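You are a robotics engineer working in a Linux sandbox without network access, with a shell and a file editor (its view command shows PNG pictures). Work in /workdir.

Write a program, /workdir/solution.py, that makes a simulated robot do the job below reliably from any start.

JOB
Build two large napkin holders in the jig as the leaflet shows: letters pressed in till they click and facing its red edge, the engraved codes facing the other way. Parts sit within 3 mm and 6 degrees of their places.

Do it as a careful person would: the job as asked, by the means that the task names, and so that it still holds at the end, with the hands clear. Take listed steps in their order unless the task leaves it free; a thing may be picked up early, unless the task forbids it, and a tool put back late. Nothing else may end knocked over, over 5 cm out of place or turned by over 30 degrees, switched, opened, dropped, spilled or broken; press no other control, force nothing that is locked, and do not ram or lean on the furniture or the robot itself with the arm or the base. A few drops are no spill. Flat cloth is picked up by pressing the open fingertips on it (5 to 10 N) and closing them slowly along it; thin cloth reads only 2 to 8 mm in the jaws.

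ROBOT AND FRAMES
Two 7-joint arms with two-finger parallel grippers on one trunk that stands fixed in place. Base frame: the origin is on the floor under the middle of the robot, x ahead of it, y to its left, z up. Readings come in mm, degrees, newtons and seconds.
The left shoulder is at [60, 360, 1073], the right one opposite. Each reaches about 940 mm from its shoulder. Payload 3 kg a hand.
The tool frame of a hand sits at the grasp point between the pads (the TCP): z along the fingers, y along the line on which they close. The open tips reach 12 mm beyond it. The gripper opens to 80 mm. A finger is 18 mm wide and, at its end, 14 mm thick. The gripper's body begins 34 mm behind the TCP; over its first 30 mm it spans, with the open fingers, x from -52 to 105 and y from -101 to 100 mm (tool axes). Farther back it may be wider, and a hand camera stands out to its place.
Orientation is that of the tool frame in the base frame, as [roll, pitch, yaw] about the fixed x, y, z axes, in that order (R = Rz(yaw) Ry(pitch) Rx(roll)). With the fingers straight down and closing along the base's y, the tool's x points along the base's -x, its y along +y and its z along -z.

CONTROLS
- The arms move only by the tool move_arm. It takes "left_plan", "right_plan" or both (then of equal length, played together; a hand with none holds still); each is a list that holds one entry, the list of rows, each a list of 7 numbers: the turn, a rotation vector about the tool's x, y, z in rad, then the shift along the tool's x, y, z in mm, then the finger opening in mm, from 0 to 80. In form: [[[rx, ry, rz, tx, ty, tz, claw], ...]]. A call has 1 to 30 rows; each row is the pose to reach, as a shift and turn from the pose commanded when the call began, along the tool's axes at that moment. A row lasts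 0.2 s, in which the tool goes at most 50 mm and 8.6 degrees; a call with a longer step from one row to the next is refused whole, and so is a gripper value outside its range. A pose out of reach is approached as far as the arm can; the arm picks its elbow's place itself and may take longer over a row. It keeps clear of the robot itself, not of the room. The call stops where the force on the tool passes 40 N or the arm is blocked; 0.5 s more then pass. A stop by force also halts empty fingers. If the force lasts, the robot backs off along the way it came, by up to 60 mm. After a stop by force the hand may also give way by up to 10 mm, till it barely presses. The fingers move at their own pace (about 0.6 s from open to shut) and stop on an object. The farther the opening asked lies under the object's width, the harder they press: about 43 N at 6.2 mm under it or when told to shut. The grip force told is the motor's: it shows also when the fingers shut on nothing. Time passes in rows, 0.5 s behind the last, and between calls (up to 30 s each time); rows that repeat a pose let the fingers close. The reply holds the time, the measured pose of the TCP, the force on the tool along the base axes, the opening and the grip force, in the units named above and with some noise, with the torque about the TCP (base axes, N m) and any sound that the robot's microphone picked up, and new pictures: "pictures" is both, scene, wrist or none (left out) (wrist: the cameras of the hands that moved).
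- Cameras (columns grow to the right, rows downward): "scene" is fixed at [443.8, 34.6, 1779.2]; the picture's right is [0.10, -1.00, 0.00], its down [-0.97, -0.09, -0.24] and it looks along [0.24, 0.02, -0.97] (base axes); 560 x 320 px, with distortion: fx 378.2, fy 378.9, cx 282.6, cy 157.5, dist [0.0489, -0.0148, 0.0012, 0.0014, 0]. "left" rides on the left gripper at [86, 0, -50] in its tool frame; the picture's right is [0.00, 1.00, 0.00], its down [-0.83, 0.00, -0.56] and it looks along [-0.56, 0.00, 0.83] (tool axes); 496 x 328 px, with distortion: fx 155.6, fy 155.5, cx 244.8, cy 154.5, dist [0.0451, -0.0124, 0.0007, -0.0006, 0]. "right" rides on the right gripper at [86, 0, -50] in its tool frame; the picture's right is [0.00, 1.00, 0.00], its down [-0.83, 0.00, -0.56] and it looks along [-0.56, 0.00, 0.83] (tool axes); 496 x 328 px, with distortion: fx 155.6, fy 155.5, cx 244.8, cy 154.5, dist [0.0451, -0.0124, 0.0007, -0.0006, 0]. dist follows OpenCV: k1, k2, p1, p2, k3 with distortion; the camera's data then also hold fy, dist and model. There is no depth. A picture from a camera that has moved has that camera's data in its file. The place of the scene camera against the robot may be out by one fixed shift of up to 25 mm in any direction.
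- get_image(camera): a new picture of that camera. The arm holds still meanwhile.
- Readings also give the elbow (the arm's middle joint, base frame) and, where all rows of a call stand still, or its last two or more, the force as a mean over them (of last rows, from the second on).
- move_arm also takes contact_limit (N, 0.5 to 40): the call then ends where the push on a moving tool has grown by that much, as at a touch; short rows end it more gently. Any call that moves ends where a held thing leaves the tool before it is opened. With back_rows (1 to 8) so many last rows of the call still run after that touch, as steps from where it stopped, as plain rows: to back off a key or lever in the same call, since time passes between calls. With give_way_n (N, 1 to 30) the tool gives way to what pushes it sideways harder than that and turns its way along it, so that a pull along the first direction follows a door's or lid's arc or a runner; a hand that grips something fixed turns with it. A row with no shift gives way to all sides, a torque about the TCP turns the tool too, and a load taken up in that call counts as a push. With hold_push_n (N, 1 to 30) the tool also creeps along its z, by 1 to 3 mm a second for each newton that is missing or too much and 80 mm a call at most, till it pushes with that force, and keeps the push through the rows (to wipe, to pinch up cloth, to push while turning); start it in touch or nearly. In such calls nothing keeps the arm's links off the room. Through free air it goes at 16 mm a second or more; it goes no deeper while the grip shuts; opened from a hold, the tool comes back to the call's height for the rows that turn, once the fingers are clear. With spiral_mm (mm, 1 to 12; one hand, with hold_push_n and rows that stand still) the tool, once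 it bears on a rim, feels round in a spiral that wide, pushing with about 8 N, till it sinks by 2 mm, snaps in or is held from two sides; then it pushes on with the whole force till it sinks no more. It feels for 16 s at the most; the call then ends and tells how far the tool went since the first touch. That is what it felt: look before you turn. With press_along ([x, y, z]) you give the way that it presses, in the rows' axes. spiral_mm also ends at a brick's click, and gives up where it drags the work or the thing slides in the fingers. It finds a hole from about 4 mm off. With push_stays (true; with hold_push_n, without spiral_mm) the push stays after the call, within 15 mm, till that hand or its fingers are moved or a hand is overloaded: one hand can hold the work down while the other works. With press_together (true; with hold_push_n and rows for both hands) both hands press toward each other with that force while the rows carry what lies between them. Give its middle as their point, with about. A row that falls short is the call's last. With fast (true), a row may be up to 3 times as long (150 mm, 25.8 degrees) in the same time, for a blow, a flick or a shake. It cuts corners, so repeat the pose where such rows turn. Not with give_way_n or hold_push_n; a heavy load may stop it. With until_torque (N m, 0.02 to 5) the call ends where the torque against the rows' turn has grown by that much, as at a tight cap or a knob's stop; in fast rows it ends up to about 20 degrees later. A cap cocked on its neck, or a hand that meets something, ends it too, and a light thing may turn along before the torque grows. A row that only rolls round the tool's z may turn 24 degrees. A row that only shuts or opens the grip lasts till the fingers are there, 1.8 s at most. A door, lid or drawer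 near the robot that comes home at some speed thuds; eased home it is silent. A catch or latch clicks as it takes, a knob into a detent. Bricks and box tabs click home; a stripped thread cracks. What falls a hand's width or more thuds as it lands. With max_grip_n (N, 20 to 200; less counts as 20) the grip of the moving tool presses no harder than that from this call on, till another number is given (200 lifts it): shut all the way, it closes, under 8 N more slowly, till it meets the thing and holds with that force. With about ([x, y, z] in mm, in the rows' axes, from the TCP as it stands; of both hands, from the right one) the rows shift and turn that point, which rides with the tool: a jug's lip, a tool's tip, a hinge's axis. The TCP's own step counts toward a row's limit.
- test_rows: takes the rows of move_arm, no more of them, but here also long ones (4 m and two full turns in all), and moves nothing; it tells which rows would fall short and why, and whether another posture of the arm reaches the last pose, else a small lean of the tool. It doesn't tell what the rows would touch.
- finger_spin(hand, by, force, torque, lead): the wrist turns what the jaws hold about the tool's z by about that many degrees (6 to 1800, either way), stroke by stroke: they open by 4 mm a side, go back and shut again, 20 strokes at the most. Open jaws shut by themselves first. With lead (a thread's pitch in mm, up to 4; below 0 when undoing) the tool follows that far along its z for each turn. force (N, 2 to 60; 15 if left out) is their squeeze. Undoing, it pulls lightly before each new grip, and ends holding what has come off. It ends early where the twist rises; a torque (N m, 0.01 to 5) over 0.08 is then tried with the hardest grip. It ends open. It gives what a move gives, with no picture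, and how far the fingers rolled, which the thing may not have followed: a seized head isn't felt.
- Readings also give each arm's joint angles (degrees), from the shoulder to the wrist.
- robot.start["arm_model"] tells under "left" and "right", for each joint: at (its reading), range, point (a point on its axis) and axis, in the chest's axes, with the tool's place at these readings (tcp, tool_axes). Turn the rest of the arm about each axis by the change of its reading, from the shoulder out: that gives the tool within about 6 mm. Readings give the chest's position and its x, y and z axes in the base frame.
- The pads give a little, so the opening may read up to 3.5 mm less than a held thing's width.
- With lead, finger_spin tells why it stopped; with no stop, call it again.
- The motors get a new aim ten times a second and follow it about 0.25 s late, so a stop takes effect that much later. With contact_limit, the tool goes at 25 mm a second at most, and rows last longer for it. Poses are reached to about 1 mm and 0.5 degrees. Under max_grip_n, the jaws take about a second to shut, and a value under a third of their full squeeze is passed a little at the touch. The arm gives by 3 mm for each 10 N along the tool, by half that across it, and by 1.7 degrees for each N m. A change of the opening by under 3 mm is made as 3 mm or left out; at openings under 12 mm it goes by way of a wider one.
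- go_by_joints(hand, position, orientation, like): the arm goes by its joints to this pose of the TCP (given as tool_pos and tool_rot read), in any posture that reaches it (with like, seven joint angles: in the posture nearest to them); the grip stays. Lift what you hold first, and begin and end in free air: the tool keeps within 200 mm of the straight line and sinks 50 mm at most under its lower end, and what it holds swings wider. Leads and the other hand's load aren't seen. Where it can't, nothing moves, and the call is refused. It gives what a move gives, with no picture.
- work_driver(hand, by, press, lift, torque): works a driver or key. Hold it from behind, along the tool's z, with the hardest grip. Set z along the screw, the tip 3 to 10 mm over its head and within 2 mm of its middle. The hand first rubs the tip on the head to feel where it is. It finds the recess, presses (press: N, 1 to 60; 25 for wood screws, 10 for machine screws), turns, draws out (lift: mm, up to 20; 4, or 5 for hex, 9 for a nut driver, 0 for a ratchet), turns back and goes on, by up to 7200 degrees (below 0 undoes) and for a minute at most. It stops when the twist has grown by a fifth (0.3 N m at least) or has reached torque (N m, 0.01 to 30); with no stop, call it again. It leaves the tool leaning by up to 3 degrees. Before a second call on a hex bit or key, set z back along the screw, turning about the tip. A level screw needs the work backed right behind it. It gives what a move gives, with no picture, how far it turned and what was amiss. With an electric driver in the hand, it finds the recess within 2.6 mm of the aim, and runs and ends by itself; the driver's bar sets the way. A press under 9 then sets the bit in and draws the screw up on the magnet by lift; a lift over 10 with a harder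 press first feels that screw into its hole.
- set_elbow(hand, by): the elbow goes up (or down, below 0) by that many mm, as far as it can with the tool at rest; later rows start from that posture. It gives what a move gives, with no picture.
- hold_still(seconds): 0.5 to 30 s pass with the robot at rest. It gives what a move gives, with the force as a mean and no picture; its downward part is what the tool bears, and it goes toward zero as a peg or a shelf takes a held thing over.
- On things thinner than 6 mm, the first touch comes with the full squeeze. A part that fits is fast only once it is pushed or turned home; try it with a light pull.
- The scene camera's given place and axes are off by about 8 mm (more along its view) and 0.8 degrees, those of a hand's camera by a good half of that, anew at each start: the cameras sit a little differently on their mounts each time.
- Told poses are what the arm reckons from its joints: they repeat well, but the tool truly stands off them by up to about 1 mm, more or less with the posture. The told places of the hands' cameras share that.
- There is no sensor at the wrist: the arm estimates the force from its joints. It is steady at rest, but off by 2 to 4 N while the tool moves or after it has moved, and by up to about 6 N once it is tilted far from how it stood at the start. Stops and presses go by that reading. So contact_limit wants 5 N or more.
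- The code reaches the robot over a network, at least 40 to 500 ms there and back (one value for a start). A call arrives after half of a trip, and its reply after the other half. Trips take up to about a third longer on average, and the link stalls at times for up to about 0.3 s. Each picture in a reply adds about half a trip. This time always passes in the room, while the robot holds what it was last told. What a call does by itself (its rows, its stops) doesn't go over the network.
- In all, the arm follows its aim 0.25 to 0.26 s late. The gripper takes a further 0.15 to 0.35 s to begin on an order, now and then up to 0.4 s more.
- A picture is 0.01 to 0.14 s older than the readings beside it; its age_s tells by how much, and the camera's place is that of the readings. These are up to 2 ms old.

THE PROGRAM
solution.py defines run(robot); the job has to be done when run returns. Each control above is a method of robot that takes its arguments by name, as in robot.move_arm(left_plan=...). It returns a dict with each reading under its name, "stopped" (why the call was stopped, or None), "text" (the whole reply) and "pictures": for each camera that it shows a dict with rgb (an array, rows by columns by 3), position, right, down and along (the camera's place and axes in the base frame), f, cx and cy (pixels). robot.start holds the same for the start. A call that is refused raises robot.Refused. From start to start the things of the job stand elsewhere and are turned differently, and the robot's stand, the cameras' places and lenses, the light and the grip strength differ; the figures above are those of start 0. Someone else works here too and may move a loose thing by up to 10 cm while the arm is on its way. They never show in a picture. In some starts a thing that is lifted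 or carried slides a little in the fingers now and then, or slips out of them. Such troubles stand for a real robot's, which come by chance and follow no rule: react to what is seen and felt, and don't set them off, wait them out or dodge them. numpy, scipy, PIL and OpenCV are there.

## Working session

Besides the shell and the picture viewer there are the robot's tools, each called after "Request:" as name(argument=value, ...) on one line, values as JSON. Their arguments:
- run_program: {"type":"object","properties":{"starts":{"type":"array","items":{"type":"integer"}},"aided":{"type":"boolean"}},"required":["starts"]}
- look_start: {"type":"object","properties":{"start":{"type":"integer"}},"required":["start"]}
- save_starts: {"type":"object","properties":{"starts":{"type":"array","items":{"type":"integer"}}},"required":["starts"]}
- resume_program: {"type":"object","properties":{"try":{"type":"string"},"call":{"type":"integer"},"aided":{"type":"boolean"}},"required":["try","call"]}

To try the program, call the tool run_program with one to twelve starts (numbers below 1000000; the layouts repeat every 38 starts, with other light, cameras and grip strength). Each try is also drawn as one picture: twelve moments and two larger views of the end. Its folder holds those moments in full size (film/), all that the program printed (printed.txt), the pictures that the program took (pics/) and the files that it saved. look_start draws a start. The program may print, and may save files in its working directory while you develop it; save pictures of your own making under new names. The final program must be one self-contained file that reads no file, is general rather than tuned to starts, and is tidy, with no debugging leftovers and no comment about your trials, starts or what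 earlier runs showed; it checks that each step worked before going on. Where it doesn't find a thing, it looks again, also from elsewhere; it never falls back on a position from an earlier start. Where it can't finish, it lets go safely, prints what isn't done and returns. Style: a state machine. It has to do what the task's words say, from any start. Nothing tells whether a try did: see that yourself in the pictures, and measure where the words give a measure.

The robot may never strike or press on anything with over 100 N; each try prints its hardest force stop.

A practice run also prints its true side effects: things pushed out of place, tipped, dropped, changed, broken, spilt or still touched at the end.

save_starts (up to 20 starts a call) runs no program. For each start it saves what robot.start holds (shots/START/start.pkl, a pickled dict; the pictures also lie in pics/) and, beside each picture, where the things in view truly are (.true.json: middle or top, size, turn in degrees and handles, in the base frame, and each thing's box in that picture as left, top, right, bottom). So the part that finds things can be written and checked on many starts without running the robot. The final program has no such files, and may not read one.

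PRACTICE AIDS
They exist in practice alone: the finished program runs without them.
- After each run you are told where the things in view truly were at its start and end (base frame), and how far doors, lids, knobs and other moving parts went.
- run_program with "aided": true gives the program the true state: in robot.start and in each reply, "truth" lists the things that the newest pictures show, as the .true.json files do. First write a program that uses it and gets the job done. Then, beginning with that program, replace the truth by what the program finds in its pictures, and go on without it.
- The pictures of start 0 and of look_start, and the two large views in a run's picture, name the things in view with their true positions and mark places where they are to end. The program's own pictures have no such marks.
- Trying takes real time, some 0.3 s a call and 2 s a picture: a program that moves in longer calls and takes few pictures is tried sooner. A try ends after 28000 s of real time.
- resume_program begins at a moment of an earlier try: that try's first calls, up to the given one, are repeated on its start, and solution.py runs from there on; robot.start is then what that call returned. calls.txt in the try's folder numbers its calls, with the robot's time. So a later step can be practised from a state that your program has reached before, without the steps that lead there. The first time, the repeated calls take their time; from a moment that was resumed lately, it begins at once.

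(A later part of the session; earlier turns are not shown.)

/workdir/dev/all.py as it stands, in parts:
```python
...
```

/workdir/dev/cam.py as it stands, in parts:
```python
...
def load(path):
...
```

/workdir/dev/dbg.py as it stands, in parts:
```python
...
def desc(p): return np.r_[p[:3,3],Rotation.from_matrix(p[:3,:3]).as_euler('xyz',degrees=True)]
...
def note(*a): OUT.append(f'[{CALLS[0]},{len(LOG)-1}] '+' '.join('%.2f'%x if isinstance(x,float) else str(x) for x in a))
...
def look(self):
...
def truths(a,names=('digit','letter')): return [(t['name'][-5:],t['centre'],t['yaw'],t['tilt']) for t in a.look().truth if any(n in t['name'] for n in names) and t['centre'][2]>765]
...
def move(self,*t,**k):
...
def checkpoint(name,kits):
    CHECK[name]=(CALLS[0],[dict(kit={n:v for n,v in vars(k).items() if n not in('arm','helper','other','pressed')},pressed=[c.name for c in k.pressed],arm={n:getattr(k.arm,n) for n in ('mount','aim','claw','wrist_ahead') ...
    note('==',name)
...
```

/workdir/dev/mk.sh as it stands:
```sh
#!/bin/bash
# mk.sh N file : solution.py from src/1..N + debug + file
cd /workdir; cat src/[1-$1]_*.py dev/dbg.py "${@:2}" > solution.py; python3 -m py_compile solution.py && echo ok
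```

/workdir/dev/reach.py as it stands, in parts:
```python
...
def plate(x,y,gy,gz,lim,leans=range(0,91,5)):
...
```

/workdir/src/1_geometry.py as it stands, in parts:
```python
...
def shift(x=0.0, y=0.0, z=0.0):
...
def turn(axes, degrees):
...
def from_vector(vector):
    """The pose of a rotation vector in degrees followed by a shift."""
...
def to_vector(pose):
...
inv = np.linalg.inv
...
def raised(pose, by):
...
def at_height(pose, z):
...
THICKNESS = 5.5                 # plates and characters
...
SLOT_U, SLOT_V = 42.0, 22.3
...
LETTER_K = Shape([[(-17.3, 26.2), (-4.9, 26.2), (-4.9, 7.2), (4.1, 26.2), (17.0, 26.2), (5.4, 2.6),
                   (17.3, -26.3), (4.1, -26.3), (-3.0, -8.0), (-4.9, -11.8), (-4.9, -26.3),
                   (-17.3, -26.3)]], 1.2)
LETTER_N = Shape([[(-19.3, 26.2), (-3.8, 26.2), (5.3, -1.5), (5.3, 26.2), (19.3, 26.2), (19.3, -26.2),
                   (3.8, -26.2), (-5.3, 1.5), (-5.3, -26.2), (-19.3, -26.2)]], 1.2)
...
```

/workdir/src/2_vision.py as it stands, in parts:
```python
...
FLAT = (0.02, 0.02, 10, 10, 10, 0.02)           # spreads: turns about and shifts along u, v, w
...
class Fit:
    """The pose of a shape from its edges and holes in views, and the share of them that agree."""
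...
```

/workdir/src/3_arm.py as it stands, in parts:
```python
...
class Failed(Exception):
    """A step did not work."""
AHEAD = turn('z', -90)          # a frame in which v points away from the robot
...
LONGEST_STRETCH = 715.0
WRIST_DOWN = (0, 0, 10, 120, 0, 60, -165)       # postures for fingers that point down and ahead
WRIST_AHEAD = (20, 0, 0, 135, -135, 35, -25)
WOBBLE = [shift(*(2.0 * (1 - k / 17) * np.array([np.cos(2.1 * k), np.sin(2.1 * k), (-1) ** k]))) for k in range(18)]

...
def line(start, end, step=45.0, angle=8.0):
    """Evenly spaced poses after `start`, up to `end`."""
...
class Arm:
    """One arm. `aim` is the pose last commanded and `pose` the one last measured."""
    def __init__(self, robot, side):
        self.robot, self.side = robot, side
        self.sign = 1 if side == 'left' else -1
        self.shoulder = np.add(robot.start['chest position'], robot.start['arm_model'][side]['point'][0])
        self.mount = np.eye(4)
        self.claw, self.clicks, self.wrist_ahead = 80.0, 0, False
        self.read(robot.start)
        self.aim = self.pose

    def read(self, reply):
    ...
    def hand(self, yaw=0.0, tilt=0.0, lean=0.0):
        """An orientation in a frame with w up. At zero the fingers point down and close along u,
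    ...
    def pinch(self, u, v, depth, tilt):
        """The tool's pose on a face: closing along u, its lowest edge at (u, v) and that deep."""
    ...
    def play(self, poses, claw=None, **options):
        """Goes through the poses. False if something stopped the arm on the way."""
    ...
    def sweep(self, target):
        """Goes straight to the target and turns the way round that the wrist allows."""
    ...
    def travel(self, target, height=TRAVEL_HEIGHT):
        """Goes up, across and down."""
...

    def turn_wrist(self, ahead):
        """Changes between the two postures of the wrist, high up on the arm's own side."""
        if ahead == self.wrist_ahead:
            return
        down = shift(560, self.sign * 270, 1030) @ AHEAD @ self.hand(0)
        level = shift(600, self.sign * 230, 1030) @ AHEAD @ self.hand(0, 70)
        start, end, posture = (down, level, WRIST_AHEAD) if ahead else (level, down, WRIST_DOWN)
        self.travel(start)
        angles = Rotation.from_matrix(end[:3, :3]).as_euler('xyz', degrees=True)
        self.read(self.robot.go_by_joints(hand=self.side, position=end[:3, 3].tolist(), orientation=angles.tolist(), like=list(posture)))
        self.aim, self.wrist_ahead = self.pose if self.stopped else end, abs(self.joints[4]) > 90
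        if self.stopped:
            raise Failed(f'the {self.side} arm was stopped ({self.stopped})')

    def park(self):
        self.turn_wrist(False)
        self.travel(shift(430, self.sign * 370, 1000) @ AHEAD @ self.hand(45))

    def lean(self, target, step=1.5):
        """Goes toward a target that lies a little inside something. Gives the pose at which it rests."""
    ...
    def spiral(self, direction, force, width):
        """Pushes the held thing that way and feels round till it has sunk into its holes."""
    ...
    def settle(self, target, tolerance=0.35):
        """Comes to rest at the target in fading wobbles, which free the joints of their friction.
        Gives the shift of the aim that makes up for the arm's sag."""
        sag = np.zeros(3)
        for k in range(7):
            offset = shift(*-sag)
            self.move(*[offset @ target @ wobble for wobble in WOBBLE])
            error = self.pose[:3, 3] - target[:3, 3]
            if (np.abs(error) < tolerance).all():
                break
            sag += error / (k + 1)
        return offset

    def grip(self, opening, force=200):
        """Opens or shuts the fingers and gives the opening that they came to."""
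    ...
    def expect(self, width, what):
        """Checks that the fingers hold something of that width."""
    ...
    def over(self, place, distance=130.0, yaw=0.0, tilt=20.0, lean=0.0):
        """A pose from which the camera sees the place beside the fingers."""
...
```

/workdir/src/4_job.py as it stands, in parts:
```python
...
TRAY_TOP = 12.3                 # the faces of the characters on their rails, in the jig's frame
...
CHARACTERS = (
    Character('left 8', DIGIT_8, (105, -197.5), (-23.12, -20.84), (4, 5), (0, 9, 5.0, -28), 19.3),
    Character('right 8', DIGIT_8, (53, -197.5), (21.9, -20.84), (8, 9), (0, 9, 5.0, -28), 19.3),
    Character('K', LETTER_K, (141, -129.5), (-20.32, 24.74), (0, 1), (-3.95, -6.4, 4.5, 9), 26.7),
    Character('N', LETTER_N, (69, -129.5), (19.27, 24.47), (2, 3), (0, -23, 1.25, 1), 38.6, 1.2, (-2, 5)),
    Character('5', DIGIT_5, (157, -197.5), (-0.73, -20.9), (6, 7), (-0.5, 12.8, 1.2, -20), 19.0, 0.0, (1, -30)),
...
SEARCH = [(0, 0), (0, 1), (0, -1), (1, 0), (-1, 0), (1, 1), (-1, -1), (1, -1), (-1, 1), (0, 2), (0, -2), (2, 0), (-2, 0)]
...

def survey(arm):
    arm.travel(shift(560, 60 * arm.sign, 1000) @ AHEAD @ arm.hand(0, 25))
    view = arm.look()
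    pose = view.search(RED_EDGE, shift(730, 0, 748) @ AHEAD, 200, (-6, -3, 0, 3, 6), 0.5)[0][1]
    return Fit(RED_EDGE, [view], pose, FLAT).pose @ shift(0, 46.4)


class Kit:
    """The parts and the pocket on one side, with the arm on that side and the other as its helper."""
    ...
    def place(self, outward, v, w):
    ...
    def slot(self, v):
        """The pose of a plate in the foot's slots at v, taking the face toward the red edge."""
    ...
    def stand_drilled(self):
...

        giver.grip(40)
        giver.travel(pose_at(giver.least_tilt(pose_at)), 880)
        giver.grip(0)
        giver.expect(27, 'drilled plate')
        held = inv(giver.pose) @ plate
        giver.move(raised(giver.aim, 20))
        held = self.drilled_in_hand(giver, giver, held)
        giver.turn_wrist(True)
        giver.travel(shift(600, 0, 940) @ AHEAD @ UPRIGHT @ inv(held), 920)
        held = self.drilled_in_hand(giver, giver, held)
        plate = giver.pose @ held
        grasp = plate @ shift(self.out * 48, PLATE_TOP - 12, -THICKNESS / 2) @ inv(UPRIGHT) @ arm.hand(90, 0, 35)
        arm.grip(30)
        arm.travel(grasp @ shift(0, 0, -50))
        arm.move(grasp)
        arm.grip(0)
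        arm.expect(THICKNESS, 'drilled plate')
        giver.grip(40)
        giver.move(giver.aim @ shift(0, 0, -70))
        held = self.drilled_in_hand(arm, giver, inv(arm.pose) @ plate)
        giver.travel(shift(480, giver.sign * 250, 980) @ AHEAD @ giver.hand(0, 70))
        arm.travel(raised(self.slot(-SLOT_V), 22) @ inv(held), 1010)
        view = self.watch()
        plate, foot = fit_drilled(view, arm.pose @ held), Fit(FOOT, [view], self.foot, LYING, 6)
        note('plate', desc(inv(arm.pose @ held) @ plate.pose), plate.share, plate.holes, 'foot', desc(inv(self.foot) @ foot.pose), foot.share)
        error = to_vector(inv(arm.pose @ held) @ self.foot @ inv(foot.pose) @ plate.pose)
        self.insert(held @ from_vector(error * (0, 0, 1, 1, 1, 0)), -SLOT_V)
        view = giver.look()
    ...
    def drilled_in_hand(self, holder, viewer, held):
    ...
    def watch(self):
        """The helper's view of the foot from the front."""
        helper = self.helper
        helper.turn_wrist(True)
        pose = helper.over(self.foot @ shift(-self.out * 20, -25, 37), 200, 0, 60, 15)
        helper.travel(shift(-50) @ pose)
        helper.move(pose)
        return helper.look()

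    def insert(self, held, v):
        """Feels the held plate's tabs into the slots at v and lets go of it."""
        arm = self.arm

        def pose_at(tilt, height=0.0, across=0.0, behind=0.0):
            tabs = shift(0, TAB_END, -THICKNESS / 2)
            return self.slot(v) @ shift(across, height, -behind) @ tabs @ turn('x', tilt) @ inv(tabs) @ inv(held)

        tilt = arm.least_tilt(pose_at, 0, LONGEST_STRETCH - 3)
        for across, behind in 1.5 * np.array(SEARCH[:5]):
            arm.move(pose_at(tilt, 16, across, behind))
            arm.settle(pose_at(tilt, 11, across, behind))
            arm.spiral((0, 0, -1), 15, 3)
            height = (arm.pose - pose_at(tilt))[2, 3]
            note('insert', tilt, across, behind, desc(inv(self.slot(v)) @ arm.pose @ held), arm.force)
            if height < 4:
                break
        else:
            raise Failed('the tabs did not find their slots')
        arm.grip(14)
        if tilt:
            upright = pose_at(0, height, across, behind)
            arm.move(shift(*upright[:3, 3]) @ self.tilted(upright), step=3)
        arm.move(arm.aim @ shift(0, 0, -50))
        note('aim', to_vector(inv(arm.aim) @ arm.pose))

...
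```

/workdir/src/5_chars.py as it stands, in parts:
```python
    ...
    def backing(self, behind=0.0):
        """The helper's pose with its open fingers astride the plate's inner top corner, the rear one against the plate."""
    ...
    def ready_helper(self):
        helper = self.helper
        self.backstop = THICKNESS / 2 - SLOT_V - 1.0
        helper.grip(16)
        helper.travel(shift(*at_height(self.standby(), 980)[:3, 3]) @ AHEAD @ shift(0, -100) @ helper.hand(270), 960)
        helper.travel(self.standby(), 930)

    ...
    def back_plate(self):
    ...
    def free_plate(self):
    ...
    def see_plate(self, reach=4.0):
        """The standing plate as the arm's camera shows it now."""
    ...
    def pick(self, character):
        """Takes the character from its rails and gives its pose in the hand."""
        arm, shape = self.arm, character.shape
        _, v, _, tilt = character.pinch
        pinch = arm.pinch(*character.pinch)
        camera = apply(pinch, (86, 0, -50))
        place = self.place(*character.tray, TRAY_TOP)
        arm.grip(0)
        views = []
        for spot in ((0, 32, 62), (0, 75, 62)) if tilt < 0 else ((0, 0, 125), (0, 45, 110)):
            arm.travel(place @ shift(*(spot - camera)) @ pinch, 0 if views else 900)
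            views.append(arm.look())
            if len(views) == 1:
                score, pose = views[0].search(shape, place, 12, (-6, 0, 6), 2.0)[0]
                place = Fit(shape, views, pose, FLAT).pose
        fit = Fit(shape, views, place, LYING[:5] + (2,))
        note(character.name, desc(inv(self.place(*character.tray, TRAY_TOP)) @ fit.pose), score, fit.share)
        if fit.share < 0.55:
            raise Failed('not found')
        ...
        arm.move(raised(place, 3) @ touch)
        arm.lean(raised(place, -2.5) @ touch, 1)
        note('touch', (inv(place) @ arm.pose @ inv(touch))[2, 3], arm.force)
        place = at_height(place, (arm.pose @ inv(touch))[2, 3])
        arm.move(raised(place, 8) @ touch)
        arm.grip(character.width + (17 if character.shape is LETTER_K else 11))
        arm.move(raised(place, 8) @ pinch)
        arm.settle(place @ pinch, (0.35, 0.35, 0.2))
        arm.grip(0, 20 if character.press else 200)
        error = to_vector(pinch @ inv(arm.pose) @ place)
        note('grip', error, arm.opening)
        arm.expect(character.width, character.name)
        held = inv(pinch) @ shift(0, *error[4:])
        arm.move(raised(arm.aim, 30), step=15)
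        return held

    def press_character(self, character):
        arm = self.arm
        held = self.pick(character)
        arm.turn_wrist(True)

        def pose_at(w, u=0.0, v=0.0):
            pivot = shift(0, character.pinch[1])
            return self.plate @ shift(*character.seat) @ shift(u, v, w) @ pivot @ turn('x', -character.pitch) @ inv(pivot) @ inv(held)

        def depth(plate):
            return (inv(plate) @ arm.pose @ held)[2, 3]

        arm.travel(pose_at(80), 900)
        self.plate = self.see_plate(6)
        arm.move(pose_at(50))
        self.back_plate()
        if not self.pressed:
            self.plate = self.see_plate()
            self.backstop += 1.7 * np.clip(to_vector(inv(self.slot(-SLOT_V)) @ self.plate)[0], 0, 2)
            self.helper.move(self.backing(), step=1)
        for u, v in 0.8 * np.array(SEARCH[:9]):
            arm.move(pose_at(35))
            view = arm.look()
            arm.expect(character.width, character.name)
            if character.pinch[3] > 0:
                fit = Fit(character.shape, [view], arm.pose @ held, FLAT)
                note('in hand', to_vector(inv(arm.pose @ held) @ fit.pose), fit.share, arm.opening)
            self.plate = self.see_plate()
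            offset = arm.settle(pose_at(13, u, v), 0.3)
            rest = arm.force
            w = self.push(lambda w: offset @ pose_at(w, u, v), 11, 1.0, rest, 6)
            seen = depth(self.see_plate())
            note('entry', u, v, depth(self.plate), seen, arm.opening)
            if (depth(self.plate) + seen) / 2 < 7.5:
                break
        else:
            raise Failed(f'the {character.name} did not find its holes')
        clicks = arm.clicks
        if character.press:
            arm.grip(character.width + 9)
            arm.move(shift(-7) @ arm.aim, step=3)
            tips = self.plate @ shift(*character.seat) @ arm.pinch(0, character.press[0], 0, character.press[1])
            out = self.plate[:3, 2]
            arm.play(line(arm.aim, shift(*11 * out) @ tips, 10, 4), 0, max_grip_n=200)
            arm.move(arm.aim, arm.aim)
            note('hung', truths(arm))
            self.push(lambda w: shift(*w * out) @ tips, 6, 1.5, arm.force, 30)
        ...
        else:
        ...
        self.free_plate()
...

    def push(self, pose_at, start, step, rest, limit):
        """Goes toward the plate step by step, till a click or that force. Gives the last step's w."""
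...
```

```bash
cd /workdir; for s in 11 5 36 17 7 12 20 27; do echo "#### $s"; cat runs/041_start$s/notes.txt | cut -d' ' -f2- | cut -c1-110 | head -30; done
```

```text
#### 11
left 3 slid slow t 41 [-3.7  0.1  0.1] tilt 1.00 yaw -90.00 37.40
left held for 230
right 1 slid tilt t 44 [-4.2 -0.6  0.1] tilt 35.00 yaw -90.00 37.40
right held for 230
#### 5
left held for 195
right held for 194
#### 36
left held for 211
right held for 211
#### 17
left held for 184
right held for 183
#### 7
left held for 210
right held for 208
#### 12
left 1 slid tout t 42 [-3.1 -0.3  0.9] tilt 35.00 yaw -90.00 37.60
left held for 200
  ! move_arm stopped in row 7 (right hand): the held thing left the tool; the commanded pose is now the measur
right 3 LOST wobble t 19 13.90 [ -12.5   -29.06  102.   -121.     18.     13.9 ]
right held for 148
#### 20
left held for 209
right held for 211
#### 27
left held for 192
right held for 192
```

```bash
cd /workdir && cat dev/ik.py; python3 - <<'E'
import pickle
s=pickle.load(open('shots/36/start.pkl','rb'))
m=s['arm_model']['left']
for k,v in m.items(): print(k,v)
E
cat > dev/x4.py <<'E'
def main(robot):
    arms=L,R=Arm(robot,'left'),Arm(robot,'right')
    for a in arms: a.park(); a.grip(80)
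    jig=survey(L)
    for a,b in ((L,R),(R,L)):
        k=Kit(a,b,jig); k.foot=raised(k.pocket,9); plate=k.slot(-SLOT_V); a.grip(20)
        for c in (CHARACTERS[0],CHARACTERS[1],CHARACTERS[2],CHARACTERS[3]):
            p=a.pinch(*c.pinch); A=k.place(*c.tray,TRAY_TOP+40)@p; B=plate@shift(*c.seat,40)@p
            try:
                a.travel(A,880); note(a.side,c.name,'pick',a.joints.round(),robot.last[a.side+'_elbow']); t=robot.t
                a.sweep(at_height(B,max(B[2,3],840))); note('    at plate',a.joints.round(),robot.last[a.side+'_elbow'],robot.t-t)
            except Failed as e: OUT.pop(); note('    failed',a.joints.round(),robot.last[a.side+'_elbow'],desc(a.pose))
        a.park()
E
dev/mk.sh 5 dev/x4.py
```

```text
exec(open('/workdir/dev/clear.py').read())
from scipy.optimize import least_squares
ST=FakeRobot.start
def fk(side,q,all_=False):
    m=ST['arm_model'][side]; T=shift(*ST['chest position']); pts=[]
    for p,ax,q0,qi in zip(m['point'],m['axis'],m['at'],q):
        pts.append(apply(T,p))
        T=T@shift(*p)@from_vector(np.r_[np.array(ax)*(qi-q0),0,0,0])@shift(*-np.array(p))
    E=shift(*m['tcp']); E[:3,:3]=Rotation.from_matrix(np.array(m['tool_axes']).T).as_matrix()
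    return (T@E,np.array(pts)) if all_ else T@E
RNG=np.array(ST['arm_model']['left']['range'])
def ik(side,pose,q0,w=0.01):
    q0=np.array(q0,float)
    def r(q):
        v=to_vector(inv(pose)@fk(side,q)); return np.r_[v[:3]*3,v[3:],w*(q-q0)]
    s=least_squares(r,np.clip(q0,RNG[:,0]+1,RNG[:,1]-1),bounds=(RNG[:,0],RNG[:,1]))
    return s.x,np.linalg.norm(s.fun[:6])
at [9.17, 10.84, 5.77, 112.58, -1.55, 56.61, 15.4]
range [[-164.0, 164.0], [-99.0, 99.0], [-164.0, 164.0], [6.0, 174.0], [-164.0, 164.0], [-33.0, 179.0], [-209.0, 119.0]]
point [[60.0, 360.0, 0.0], [60.0, 360.0, 0.0], [118.7, 350.5, 310.4], [196.9, 329.5, 294.9], [550.1, 233.2, 152.7], [550.1, 233.2, 152.7], [635.0, 209.8, 45.7]]
axis [[0.0, 0.0, -1.0], [0.1593, 0.9872, 0.0], [-0.1856, 0.0299, -0.9822], [0.2559, 0.9665, -0.0189], [-0.8047, 0.2238, 0.5498], [0.2703, 0.9628, 0.0036], [-0.0015, -0.0033, 1.0]]
slides [False, False, False, False, False, False, False]
tcp [635.2, 210.1, -54.3]
tool_axes [[-1.0, 0.0049, -0.0015], [0.0049, 1.0, 0.0034], [0.0015, 0.0033, -1.0]]
ok
```

Request:
run_program(starts=[5,17], aided=true)

```text
start 5: the program ran to its end; ended at 99 s after 42 calls; force stops 0; side effects: none; picture: runs/042_start5/film.png
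truly, at the start (base frame, mm): large slotted foot middle [505.0, 420.0, 758.0], turned -90.0 degrees; large engraved plate middle [595.0, 420.0, 804.0], turned -90.0 degrees; large drilled plate middle [728.0, 420.0, 797.0], turned -90.0 degrees; large slotted foot middle [505.0, -210.0, 758.0], turned -90.0 degrees; large engraved plate middle [595.0, -210.0, 804.0], turned -90.0 degrees; large drilled plate middle [727.0, -210.0, 797.0], turned -90.0 degrees; large letter k middle [576.0, 246.0, 755.0], turned -90.0 degrees; large letter n middle [576.0, 174.0, 755.0], turned -90.0 degrees; large digit eight middle [508.0, 210.0, 755.0], turned -90.0 degrees; large digit five middle [508.0, 262.0, 755.0], turned -90.0 degrees; large digit eight middle [508.0, 158.0, 755.0], turned -90.0 degrees; large letter k middle [576.0, -36.0, 755.0], turned -90.0 degrees; large letter n middle [576.0, 36.0, 755.0], turned -90.0 degrees; large digit eight middle [508.0, 52.0, 755.0], turned -90.0 degrees; large digit five middle [508.0, -52.0, 755.0], turned -90.0 degrees; large digit eight middle [508.0, 0.0, 755.0], turned -90.0 degrees
truly, at the end (base frame, mm): large slotted foot middle [505.0, 420.0, 758.0], turned -90.0 degrees; large engraved plate middle [595.0, 420.0, 804.0], turned -90.0 degrees; large drilled plate middle [728.0, 420.0, 797.0], turned -90.0 degrees; large slotted foot middle [505.0, -210.0, 758.0], turned -90.0 degrees; large engraved plate middle [595.0, -210.0, 804.0], turned -90.0 degrees; large drilled plate middle [727.0, -210.0, 797.0], turned -90.0 degrees; large letter k middle [576.0, 246.0, 755.0], turned -90.0 degrees; large letter n middle [576.0, 174.0, 755.0], turned -90.0 degrees; large digit eight middle [508.0, 210.0, 755.0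], turned -90.0 degrees; large digit five middle [508.0, 262.0, 755.0], turned -90.0 degrees; large digit eight middle [508.0, 158.0, 755.0], turned -90.0 degrees; large letter k middle [576.0, -36.0, 755.0], turned -90.0 degrees; large letter n middle [576.0, 36.0, 755.0], turned -90.0 degrees; large digit eight middle [508.0, 52.0, 755.0], turned -90.0 degrees; large digit five middle [508.0, -52.0, 755.0], turned -90.0 degrees; large digit eight middle [508.0, 0.0, 755.0], turned -90.0 degrees
ALL DONE

start 17: the program ran to its end; ended at 94 s after 42 calls; force stops 0; side effects: none; picture: runs/042_start17/film.png
truly, at the start (base frame, mm): large slotted foot middle [655.0, 370.0, 758.0], turned -90.0 degrees; large engraved plate middle [745.0, 370.0, 804.0], turned -90.0 degrees; large drilled plate middle [878.0, 370.0, 797.0], turned -90.0 degrees; large slotted foot middle [655.0, -260.0, 758.0], turned -90.0 degrees; large engraved plate middle [745.0, -260.0, 804.0], turned -90.0 degrees; large drilled plate middle [878.0, -260.0, 797.0], turned -90.0 degrees; large letter k middle [726.0, 196.0, 755.0], turned -90.0 degrees; large letter n middle [726.0, 124.0, 755.0], turned -90.0 degrees; large digit eight middle [658.0, 160.0, 755.0], turned -90.0 degrees; large digit five middle [658.0, 212.0, 755.0], turned -90.0 degrees; large digit eight middle [658.0, 108.0, 755.0], turned -90.0 degrees; large letter k middle [726.0, -86.0, 755.0], turned -90.0 degrees; large letter n middle [726.0, -14.0, 755.0], turned -90.0 degrees; large digit eight middle [658.0, 2.0, 755.0], turned -90.0 degrees; large digit five middle [658.0, -102.0, 755.0], turned -90.0 degrees; large digit eight middle [658.0, -50.0, 755.0], turned -90.0 degrees
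truly, at the end (base frame, mm): large slotted foot middle [655.0, 370.0, 758.0], turned -90.0 degrees; large engraved plate middle [745.0, 370.0, 804.0], turned -90.0 degrees; large drilled plate middle [878.0, 370.0, 797.0], turned -90.0 degrees; large slotted foot middle [655.0, -260.0, 758.0], turned -90.0 degrees; large engraved plate middle [745.0, -260.0, 804.0], turned -90.0 degrees; large drilled plate middle [878.0, -260.0, 797.0], turned -90.0 degrees; large letter k middle [726.0, 196.0, 755.0], turned -90.0 degrees; large letter n middle [726.0, 124.0, 755.0], turned -90.0 degrees; large digit eight middle [658.0, 160.0, 755.0], turned -90.0 degrees; large digit five middle [658.0, 212.0, 755.0], turned -90.0 degrees; large digit eight middle [658.0, 108.0, 755.0], turned -90.0 degrees; large letter k middle [726.0, -86.0, 755.0], turned -90.0 degrees; large letter n middle [726.0, -14.0, 755.0], turned -90.0 degrees; large digit eight middle [658.0, 2.0, 755.0], turned -90.0 degrees; large digit five middle [658.0, -102.0, 755.0], turned -90.0 degrees; large digit eight middle [658.0, -50.0, 755.0], turned -90.0 degrees
ALL DONE
```

```bash
cd /workdir && for s in 5 17; do echo "#### $s"; cat runs/042_start$s/notes.txt | cut -d' ' -f2- | cut -c1-190 | head -40; done
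```

```text
#### 5
left left 8 pick [  12.   28.    4.  120.    6.   60. -169.] [274.9, 309.9, 1313.1]
    at plate [ -23.   31.   36.  131. -156.   44.  -29.] [279.9, 398.9, 1310.9] 4.50
left right 8 pick [ -25.   43.   48.  115.  -23.   64. -143.] [318.0, 413.1, 1266.0]
    at plate [  -3.   28.   22.  128. -150.   43.  -24.] [278.0, 339.0, 1315.0] 3.20
left K pick [ -19.   27.   26.  133.  -44.   18. -136.] [270.1, 394.9, 1320.9]
    at plate [  12.   39.    8.  136. -164.   95.   -6.] [314.0, 296.9, 1268.2] 3.60
left N pick [  -3.   27.   22.  129.  -23.   27. -144.] [270.9, 341.9, 1321.0]
    at plate [  27.   35.   -2.  134. -154.   80.   -4.] [282.1, 249.0, 1286.0] 3.80
right left 8 pick [  36.   40.   -2.   98.   18.   67. -157.] [278.0, -207.1, 1261.9]
    at plate [  96.   76.  -62.  116.    8.  -14. -108.] [100.9, -38.0, 1113.1] 3.20
right right 8 pick [  44.   45.   -8.   90.   23.   71. -155.] [272.1, -174.2, 1238.1]
    at plate [  92.   72.  -57.  121.   19.  -22. -122.] [117.1, -44.3, 1130.0] 3.30
right K pick [  53.   34.  -19.  118.   14.   23. -155.] [229.0, -183.0, 1289.2]
    at plate [  64.   52.  -20.  107. -124.   73.   -9.] [213.2, -103.8, 1205.9] 4.30
right N pick [  21.   39.   18.  106.  -19.   37. -130.] [292.0, -242.0, 1270.9]
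    at plate [  91.   64.  -52.  112. -114.   43.    6.] [119.1, -52.1, 1165.9] 3.40
#### 17
left left 8 pick [  17.   52.   -2.   76.    9.   80. -168.] [347.1, 274.0, 1203.0]
    at plate [  53.   66.  -45.  105.    5.  -33. -135.] [294.8, 145.1, 1147.0] 3.20
left right 8 pick [  14.   56.    9.   70.    2.   81. -160.] [355.1, 273.8, 1185.3]
    at plate [  60.   70.  -50.  103.    4.  -28. -127.] [273.0, 119.1, 1128.8] 3.20
left K pick [   8.   42.    6.  101.  -12.   29. -158.] [327.0, 315.0, 1254.9]
    at plate [  17.   51.    2.  104. -162.   76.   -9.] [344.1, 271.0, 1208.0] 4.10
left N pick [  -3.   49.   27.   92.  -29.   46. -144.] [347.0, 337.0, 1226.0]
    at plate [  34.   50.  -13.  100. -150.   60.   -5.] [314.0, 208.9, 1212.0] 3.50
right left 8 pick [  20.   61.    6.   60.    6.   85. -157.] [353.0, -242.0, 1154.0]
    at plate [  69.   78.  -58.   92.   -4.  -14. -106.] [239.9, -88.1, 1098.1] 3.20
right right 8 pick [  25.   70.    6.   43.    7.   92. -154.] [352.1, -216.0, 1102.9]
    at plate [  67.   75.  -56.   97.    2.  -20. -116.] [247.9, -95.0, 1107.0] 3.10
right K pick [  25.   47.   -2.   91.   -4.   34. -153.] [320.9, -242.2, 1228.7]
    at plate [  54.   65.  -28.   84. -129.   58.   -7.] [276.1, -125.0, 1142.2] 4.00
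right N pick [  12.   55.   22.   77.  -24.   52. -140.] [350.0, -266.9, 1190.9]
    at plate [  54.   60.  -31.   91. -134.   49.   -3.] [275.0, -134.0, 1170.9] 3.50
```

```bash
cd /workdir && python3 - <<'E'
p='src/3_arm.py'; s=open(p).read()
a=s.index("    def turn_wrist("); b=s.index("    def park(")
s=s[:a]+s[b:]
s=s.replace("        self.turn_wrist(False)\n","")
s=s.replace("""WRIST_DOWN = (0, 0, 10, 120, 0, 60, -165)       # postures for fingers that point down and ahead
WRIST_AHEAD = (20, 0, 0, 135, -135, 35, -25)
""","")
s=s.replace("self.claw, self.clicks, self.wrist_ahead = 80.0, 0, False","self.claw, self.clicks = 80.0, 0")
s=s.replace("""            if (np.abs(error) < tolerance).all():
                break
            sag += error / (k + 1)
""","""            errors.append(error.round(1))
            if (np.abs(error) < tolerance).all():
                break
            sag += error / (k + 1)
        if k > 1: note('settle', *errors)
""").replace("        sag = np.zeros(3)\n","        sag, errors = np.zeros(3), []\n")
open(p,'w').write(s)
p='dev/dbg.py'; s=open(p).read()
s=s.replace(",'wrist_ahead'","")
open(p,'w').write(s)
p='src/4_job.py'; s=open(p).read()
s=s.replace("        giver.turn_wrist(True)\n","")
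s=s.replace("""        helper.turn_wrist(True)
        pose = helper.over(self.foot @ shift(-self.out * 20, -25, 37), 200, 0, 60, 15)
        helper.travel(shift(-50) @ pose)
""","""        pose = helper.over(self.foot @ shift(-self.out * 20, -25, 37), 200, 0, 60, 15)
        if abs(helper.joints[4]) < 100:
            helper.travel(shift(560, helper.sign * 200, 940) @ AHEAD @ helper.hand(0, 90))
        helper.travel(shift(-50) @ pose)
""")
s=s.replace("held = self.drilled_in_hand(arm, giver, inv(arm.pose) @ plate)","held = between_pads(self.drilled_in_hand(arm, giver, inv(arm.pose) @ plate))")
s=s.replace("arm.spiral((0, 0, -1), 15, 3)","arm.spiral((0, 0, -1), 15, 5)")
s=s.replace("(0, 9, 5.0, -28), 19.3)","(0, 8, 4.8, -28), 19.3)")
s=s.replace('''def survey(arm):''','''def between_pads(held):
    """The nearest pose in the hand at which a plate lies flat between the pads."""
    normal = np.array([0, np.sign(held[1, 2]), 0])
    pose = shift(*held[:3, 3]) @ from_vector(np.r_[np.degrees(np.cross(held[:3, 2], normal)), 0, 0, 0]) @ shift(*-held[:3, 3]) @ held
    pose[1, 3] = normal[1] * THICKNESS / 2
    return pose


def survey(arm):''')
open(p,'w').write(s)

p='src/5_chars.py'; s=open(p).read()
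a=s.index("    def press_character("); b=s.index("    def push(")
s=s[:a]+'''    def press_character(self, character):
        arm = self.arm
        held = self.pick(character)

        def pose_at(w, u=0.0, v=0.0):
            pivot = shift(0, character.pinch[1])
            return self.plate @ shift(*character.seat) @ shift(u, v, w) @ pivot @ turn('x', -character.pitch) @ inv(pivot) @ inv(held)

        def seated(plate):
            return to_vector(inv(plate @ shift(*character.seat)) @ arm.pose @ held)

        if character.pinch[3] < 0:
            arm.sweep(at_height(arm.aim, 815))
            arm.sweep(shift(*at_height(pose_at(70), 835)[:3, 3]) @ AHEAD @ arm.hand(0, 88))
        else:
            arm.sweep(at_height(arm.aim, 810))
        arm.sweep(pose_at(70))
        note('q', arm.joints)
        self.plate = self.see_plate(6)
        arm.move(pose_at(50))
        self.back_plate()
        if not self.pressed:
            self.plate = self.see_plate()
            self.backstop += 1.7 * np.clip(to_vector(inv(self.slot(-SLOT_V)) @ self.plate)[0], 0, 2)
            self.helper.move(self.backing(), step=1)
        clicks, out = arm.clicks, self.plate[:3, 2]
        bias = self.bias.get(character.shape in (LETTER_K, LETTER_N), np.zeros(2))
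        for u, v in bias + 0.7 * np.array(SEARCH[:9]):
            arm.move(pose_at(35))
            view = arm.look()
            arm.expect(character.width, character.name)
            if character.pinch[3] > 0:
                fit = Fit(character.shape, [view], arm.pose @ held, FLAT)
                note('in hand', to_vector(inv(arm.pose @ held) @ fit.pose), fit.share, arm.opening)
            self.plate = self.see_plate()
            offset = arm.settle(pose_at(12.5, u, v), 0.3)
            arm.look()
            rest = arm.force
            if character.press:
                self.push(lambda w: offset @ pose_at(w, u, v), 11, 1.0, rest, 6)
            else:
                arm.grip(0)
                arm.spiral(-out, 10, 3)
            now = seated(self.see_plate())
            note('entry', u, v, seated(self.plate), now, arm.opening, arm.force - rest)
            if (seated(self.plate)[5] + now[5]) / 2 < 7.5:
                break
        else:
            raise Failed(f'the {character.name} did not find its holes')
        if not character.press:
            start = arm.aim
            if arm.clicks == clicks:
                self.push(lambda w: shift(*w * out) @ start, -1.5, 1.5, rest, 25)
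            arm.lean(shift(*(arm.pose - arm.aim)[:3, 3] + 3 * out) @ arm.aim)
            now = seated(self.see_plate())
            note('home', seated(self.plate), now, arm.opening, arm.force - rest)
            self.bias[character.shape in (LETTER_K, LETTER_N)] = seated(self.plate)[3:5]
        arm.grip(character.width + 9)
        arm.move(shift(-9) @ arm.aim, step=3)
        if arm.clicks == clicks:
            v, tilt = character.press or (4, -32)
            tips = self.plate @ shift(*character.seat) @ arm.pinch(0, v, 0, tilt)
            arm.play(line(arm.aim, shift(*11 * out) @ tips, 10, 4), 0, max_grip_n=200)
            arm.move(arm.aim, arm.aim)
            note('hung', truths(arm))
            self.push(lambda w: shift(*w * out) @ tips, 6, 1.5, arm.force, 30)
            arm.move(shift(*11 * out) @ tips, step=4)
        arm.move(pose_at(45))
        self.free_plate()
        note('end', truths(arm))
        if arm.clicks == clicks:
            raise Failed(f'the {character.name} did not click')
        self.pressed.append(character)
        arm.move(pose_at(70))

'''+s[b:]
s=s.replace("arm.grip(0, 20 if character.press else 200)","arm.grip(0, 20)")
s=s.replace("        self.backstop = THICKNESS / 2 - SLOT_V - 1.0\n","        self.backstop, self.bias = THICKNESS / 2 - SLOT_V - 1.0, {}\n")
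s=s.replace("0 if views else 900)","0 if views else 870)")
open(p,'w').write(s)
E
dev/mk.sh 5 dev/all.py
```

```text
ok
```

Request:
run_program(starts=[36,17,27], aided=true)

```text
start 36: the program ran to its end; ended at 322 s after 182 calls; force stops 0; side effects: none; picture: runs/043_start36/film.png
truly, at the start (base frame, mm): large slotted foot middle [505.0, 270.0, 758.0], turned -90.0 degrees; large engraved plate middle [595.0, 270.0, 804.0], turned -90.0 degrees; large drilled plate middle [728.0, 270.0, 797.0], turned -90.0 degrees; large slotted foot middle [505.0, -360.0, 758.0], turned -90.0 degrees; large engraved plate middle [595.0, -360.0, 804.0], turned -90.0 degrees; large drilled plate middle [728.0, -360.0, 797.0], turned -90.0 degrees; large letter k middle [576.0, 96.0, 755.0], turned -90.0 degrees; large letter n middle [576.0, 24.0, 755.0], turned -90.0 degrees; large digit eight middle [508.0, 60.0, 755.0], turned -90.0 degrees; large digit five middle [508.0, 112.0, 755.0], turned -90.0 degrees; large digit eight middle [508.0, 8.0, 755.0], turned -90.0 degrees; large letter k middle [576.0, -186.0, 755.0], turned -90.0 degrees; large letter n middle [576.0, -114.0, 755.0], turned -90.0 degrees; large digit eight middle [508.0, -98.0, 755.0], turned -90.0 degrees; large digit five middle [508.0, -202.0, 755.0], turned -90.0 degrees; large digit eight middle [508.0, -150.0, 755.0], turned -90.0 degrees
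truly, at the end (base frame, mm): large slotted foot middle [706.0, 50.0, 753.0], turned -90.0 degrees; large engraved plate middle [595.0, 270.0, 804.0], turned -90.0 degrees; large drilled plate middle [735.0, 263.0, 797.0], turned -103.0 degrees; large slotted foot middle [705.0, -140.0, 753.0], turned -90.0 degrees; large engraved plate middle [595.0, -360.0, 804.0], turned -90.0 degrees; large drilled plate middle [683.0, 50.0, 805.0], turned -90.0 degrees; large letter k middle [576.0, 96.0, 755.0], turned -90.0 degrees; large letter n middle [576.0, 24.0, 755.0], turned -90.0 degrees; large digit eight middle [508.0, 60.0, 755.0], turned -90.0 degrees; large digit five middle [508.0, 112.0, 755.0], turned -90.0 degrees; large digit eight middle [508.0, 8.0, 755.0], turned -90.0 degrees; large letter k middle [576.0, -186.0, 755.0], turned -90.0 degrees; large letter n middle [576.0, -114.0, 755.0], turned -90.0 degrees; large digit eight middle [508.0, -98.0, 755.0], turned -90.0 degrees; large digit five middle [508.0, -202.0, 755.0], turned -90.0 degrees; large digit eight middle [508.0, -150.0, 755.0], turned -90.0 degrees
[174,42] == drilled1
[177,43] find [-0.17 -0.47  0.13  0.04 -0.2   0.11] 0.79 0.95 10
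[182,43] FAILED the left hand does not hold the drilled plate

start 17: the program ran to its end; ended at 355 s after 212 calls; force stops 0; side effects: nh plate0 is still touched; picture: runs/043_start17/film.png
truly, at the start (base frame, mm): large slotted foot middle [655.0, 370.0, 758.0], turned -90.0 degrees; large engraved plate middle [745.0, 370.0, 804.0], turned -90.0 degrees; large drilled plate middle [878.0, 370.0, 797.0], turned -90.0 degrees; large slotted foot middle [655.0, -260.0, 758.0], turned -90.0 degrees; large engraved plate middle [745.0, -260.0, 804.0], turned -90.0 degrees; large drilled plate middle [878.0, -260.0, 797.0], turned -90.0 degrees; large letter k middle [726.0, 196.0, 755.0], turned -90.0 degrees; large letter n middle [726.0, 124.0, 755.0], turned -90.0 degrees; large digit eight middle [658.0, 160.0, 755.0], turned -90.0 degrees; large digit five middle [658.0, 212.0, 755.0], turned -90.0 degrees; large digit eight middle [658.0, 108.0, 755.0], turned -90.0 degrees; large letter k middle [726.0, -86.0, 755.0], turned -90.0 degrees; large letter n middle [726.0, -14.0, 755.0], turned -90.0 degrees; large digit eight middle [658.0, 2.0, 755.0], turned -90.0 degrees; large digit five middle [658.0, -102.0, 755.0], turned -90.0 degrees; large digit eight middle [658.0, -50.0, 755.0], turned -90.0 degrees
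truly, at the end (base frame, mm): large slotted foot middle [855.0, 151.0, 753.0], turned -90.0 degrees; large engraved plate middle [745.0, 370.0, 804.0], turned -90.0 degrees; large drilled plate middle [833.0, -30.0, 817.0], turned -90.0 degrees; large slotted foot middle [855.0, -39.0, 753.0], turned -90.0 degrees; large engraved plate middle [745.0, -260.0, 804.0], turned -90.0 degrees; large drilled plate middle [833.0, 151.0, 805.0], turned -90.0 degrees; large letter k middle [726.0, 196.0, 755.0], turned -90.0 degrees; large letter n middle [726.0, 124.0, 755.0], turned -90.0 degrees; large digit eight middle [658.0, 160.0, 755.0], turned -90.0 degrees; large digit five middle [658.0, 212.0, 755.0], turned -90.0 degrees; large digit eight middle [658.0, 108.0, 755.0], turned -90.0 degrees; large letter k middle [726.0, -86.0, 755.0], turned -90.0 degrees; large letter n middle [726.0, -14.0, 755.0], turned -90.0 degrees; large digit eight middle [658.0, 2.0, 755.0], turned -90.0 degrees; large digit five middle [658.0, -102.0, 755.0], turned -90.0 degrees; large digit eight middle [658.0, -50.0, 755.0], turned -90.0 degrees
[211,47] insert 0.00 0.00 0.00 [-3.58  8.69  2.65  0.74 -0.5   0.3 ] [ 3.6 -2.4  9.9]
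[212,47] MOVE FAILED target [ 835.53  -86.07  865.03 -180.     34.9   -89.82] at [ 832.4  -83.1  857.8 -180.    35.   -90.1] q [ 12.2  66.2   2.7  49.8  36.8  60.8 -94.3]
[212,47] FAILED the right arm did not get to its pose (out of reach)

start 27: the program ran to its end; ended at 288 s after 174 calls; force stops 0; side effects: none; picture: runs/043_start27/film.png
truly, at the start (base frame, mm): large slotted foot middle [555.0, 320.0, 758.0], turned -90.0 degrees; large engraved plate middle [645.0, 320.0, 804.0], turned -90.0 degrees; large drilled plate middle [778.0, 320.0, 797.0], turned -90.0 degrees; large slotted foot middle [555.0, -310.0, 758.0], turned -90.0 degrees; large engraved plate middle [645.0, -310.0, 804.0], turned -90.0 degrees; large drilled plate middle [777.0, -310.0, 797.0], turned -90.0 degrees; large letter k middle [626.0, 146.0, 755.0], turned -90.0 degrees; large letter n middle [626.0, 74.0, 755.0], turned -90.0 degrees; large digit eight middle [558.0, 110.0, 755.0], turned -90.0 degrees; large digit five middle [558.0, 162.0, 755.0], turned -90.0 degrees; large digit eight middle [558.0, 58.0, 755.0], turned -90.0 degrees; large letter k middle [626.0, -136.0, 755.0], turned -90.0 degrees; large letter n middle [626.0, -64.0, 755.0], turned -90.0 degrees; large digit eight middle [558.0, -48.0, 755.0], turned -90.0 degrees; large digit five middle [558.0, -152.0, 755.0], turned -90.0 degrees; large digit eight middle [558.0, -100.0, 755.0], turned -90.0 degrees
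truly, at the end (base frame, mm): large slotted foot middle [755.0, 100.0, 753.0], turned -90.0 degrees; large engraved plate middle [645.0, 320.0, 804.0], turned -90.0 degrees; large drilled plate middle [778.0, 320.0, 797.0], turned -90.0 degrees; large slotted foot middle [756.0, -91.0, 753.0], turned -90.0 degrees; large engraved plate middle [645.0, -310.0, 804.0], turned -90.0 degrees; large drilled plate middle [732.0, 101.0, 805.0], turned -90.0 degrees; large letter k middle [626.0, 146.0, 755.0], turned -90.0 degrees; large letter n middle [626.0, 74.0, 755.0], turned -90.0 degrees; large digit eight middle [558.0, 110.0, 755.0], turned -90.0 degrees; large digit five middle [558.0, 162.0, 755.0], turned -90.0 degrees; large digit eight middle [558.0, 58.0, 755.0], turned -90.0 degrees; large letter k middle [626.0, -136.0, 755.0], turned -90.0 degrees; large letter n middle [626.0, -64.0, 755.0], turned -90.0 degrees; large digit eight middle [558.0, -48.0, 755.0], turned -90.0 degrees; large digit five middle [558.0, -152.0, 755.0], turned -90.0 degrees; large digit eight middle [558.0, -100.0, 755.0], turned -90.0 degrees
[169,42] standing [ -0.34 -25.16  46.49  90.01  -0.27   1.15] 0.61 10 0.21
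[174,42] MOVE FAILED target [ 430.  370. 1000.  180.    0.   45.] at [423.4 364.6 995.  180.   -0.2  46.8] q [  39.2  -34.3  -41.   156.6  -27.4   53.8 -112.9]
[174,42] FAILED the left arm did not get to its pose (out of reach)
```

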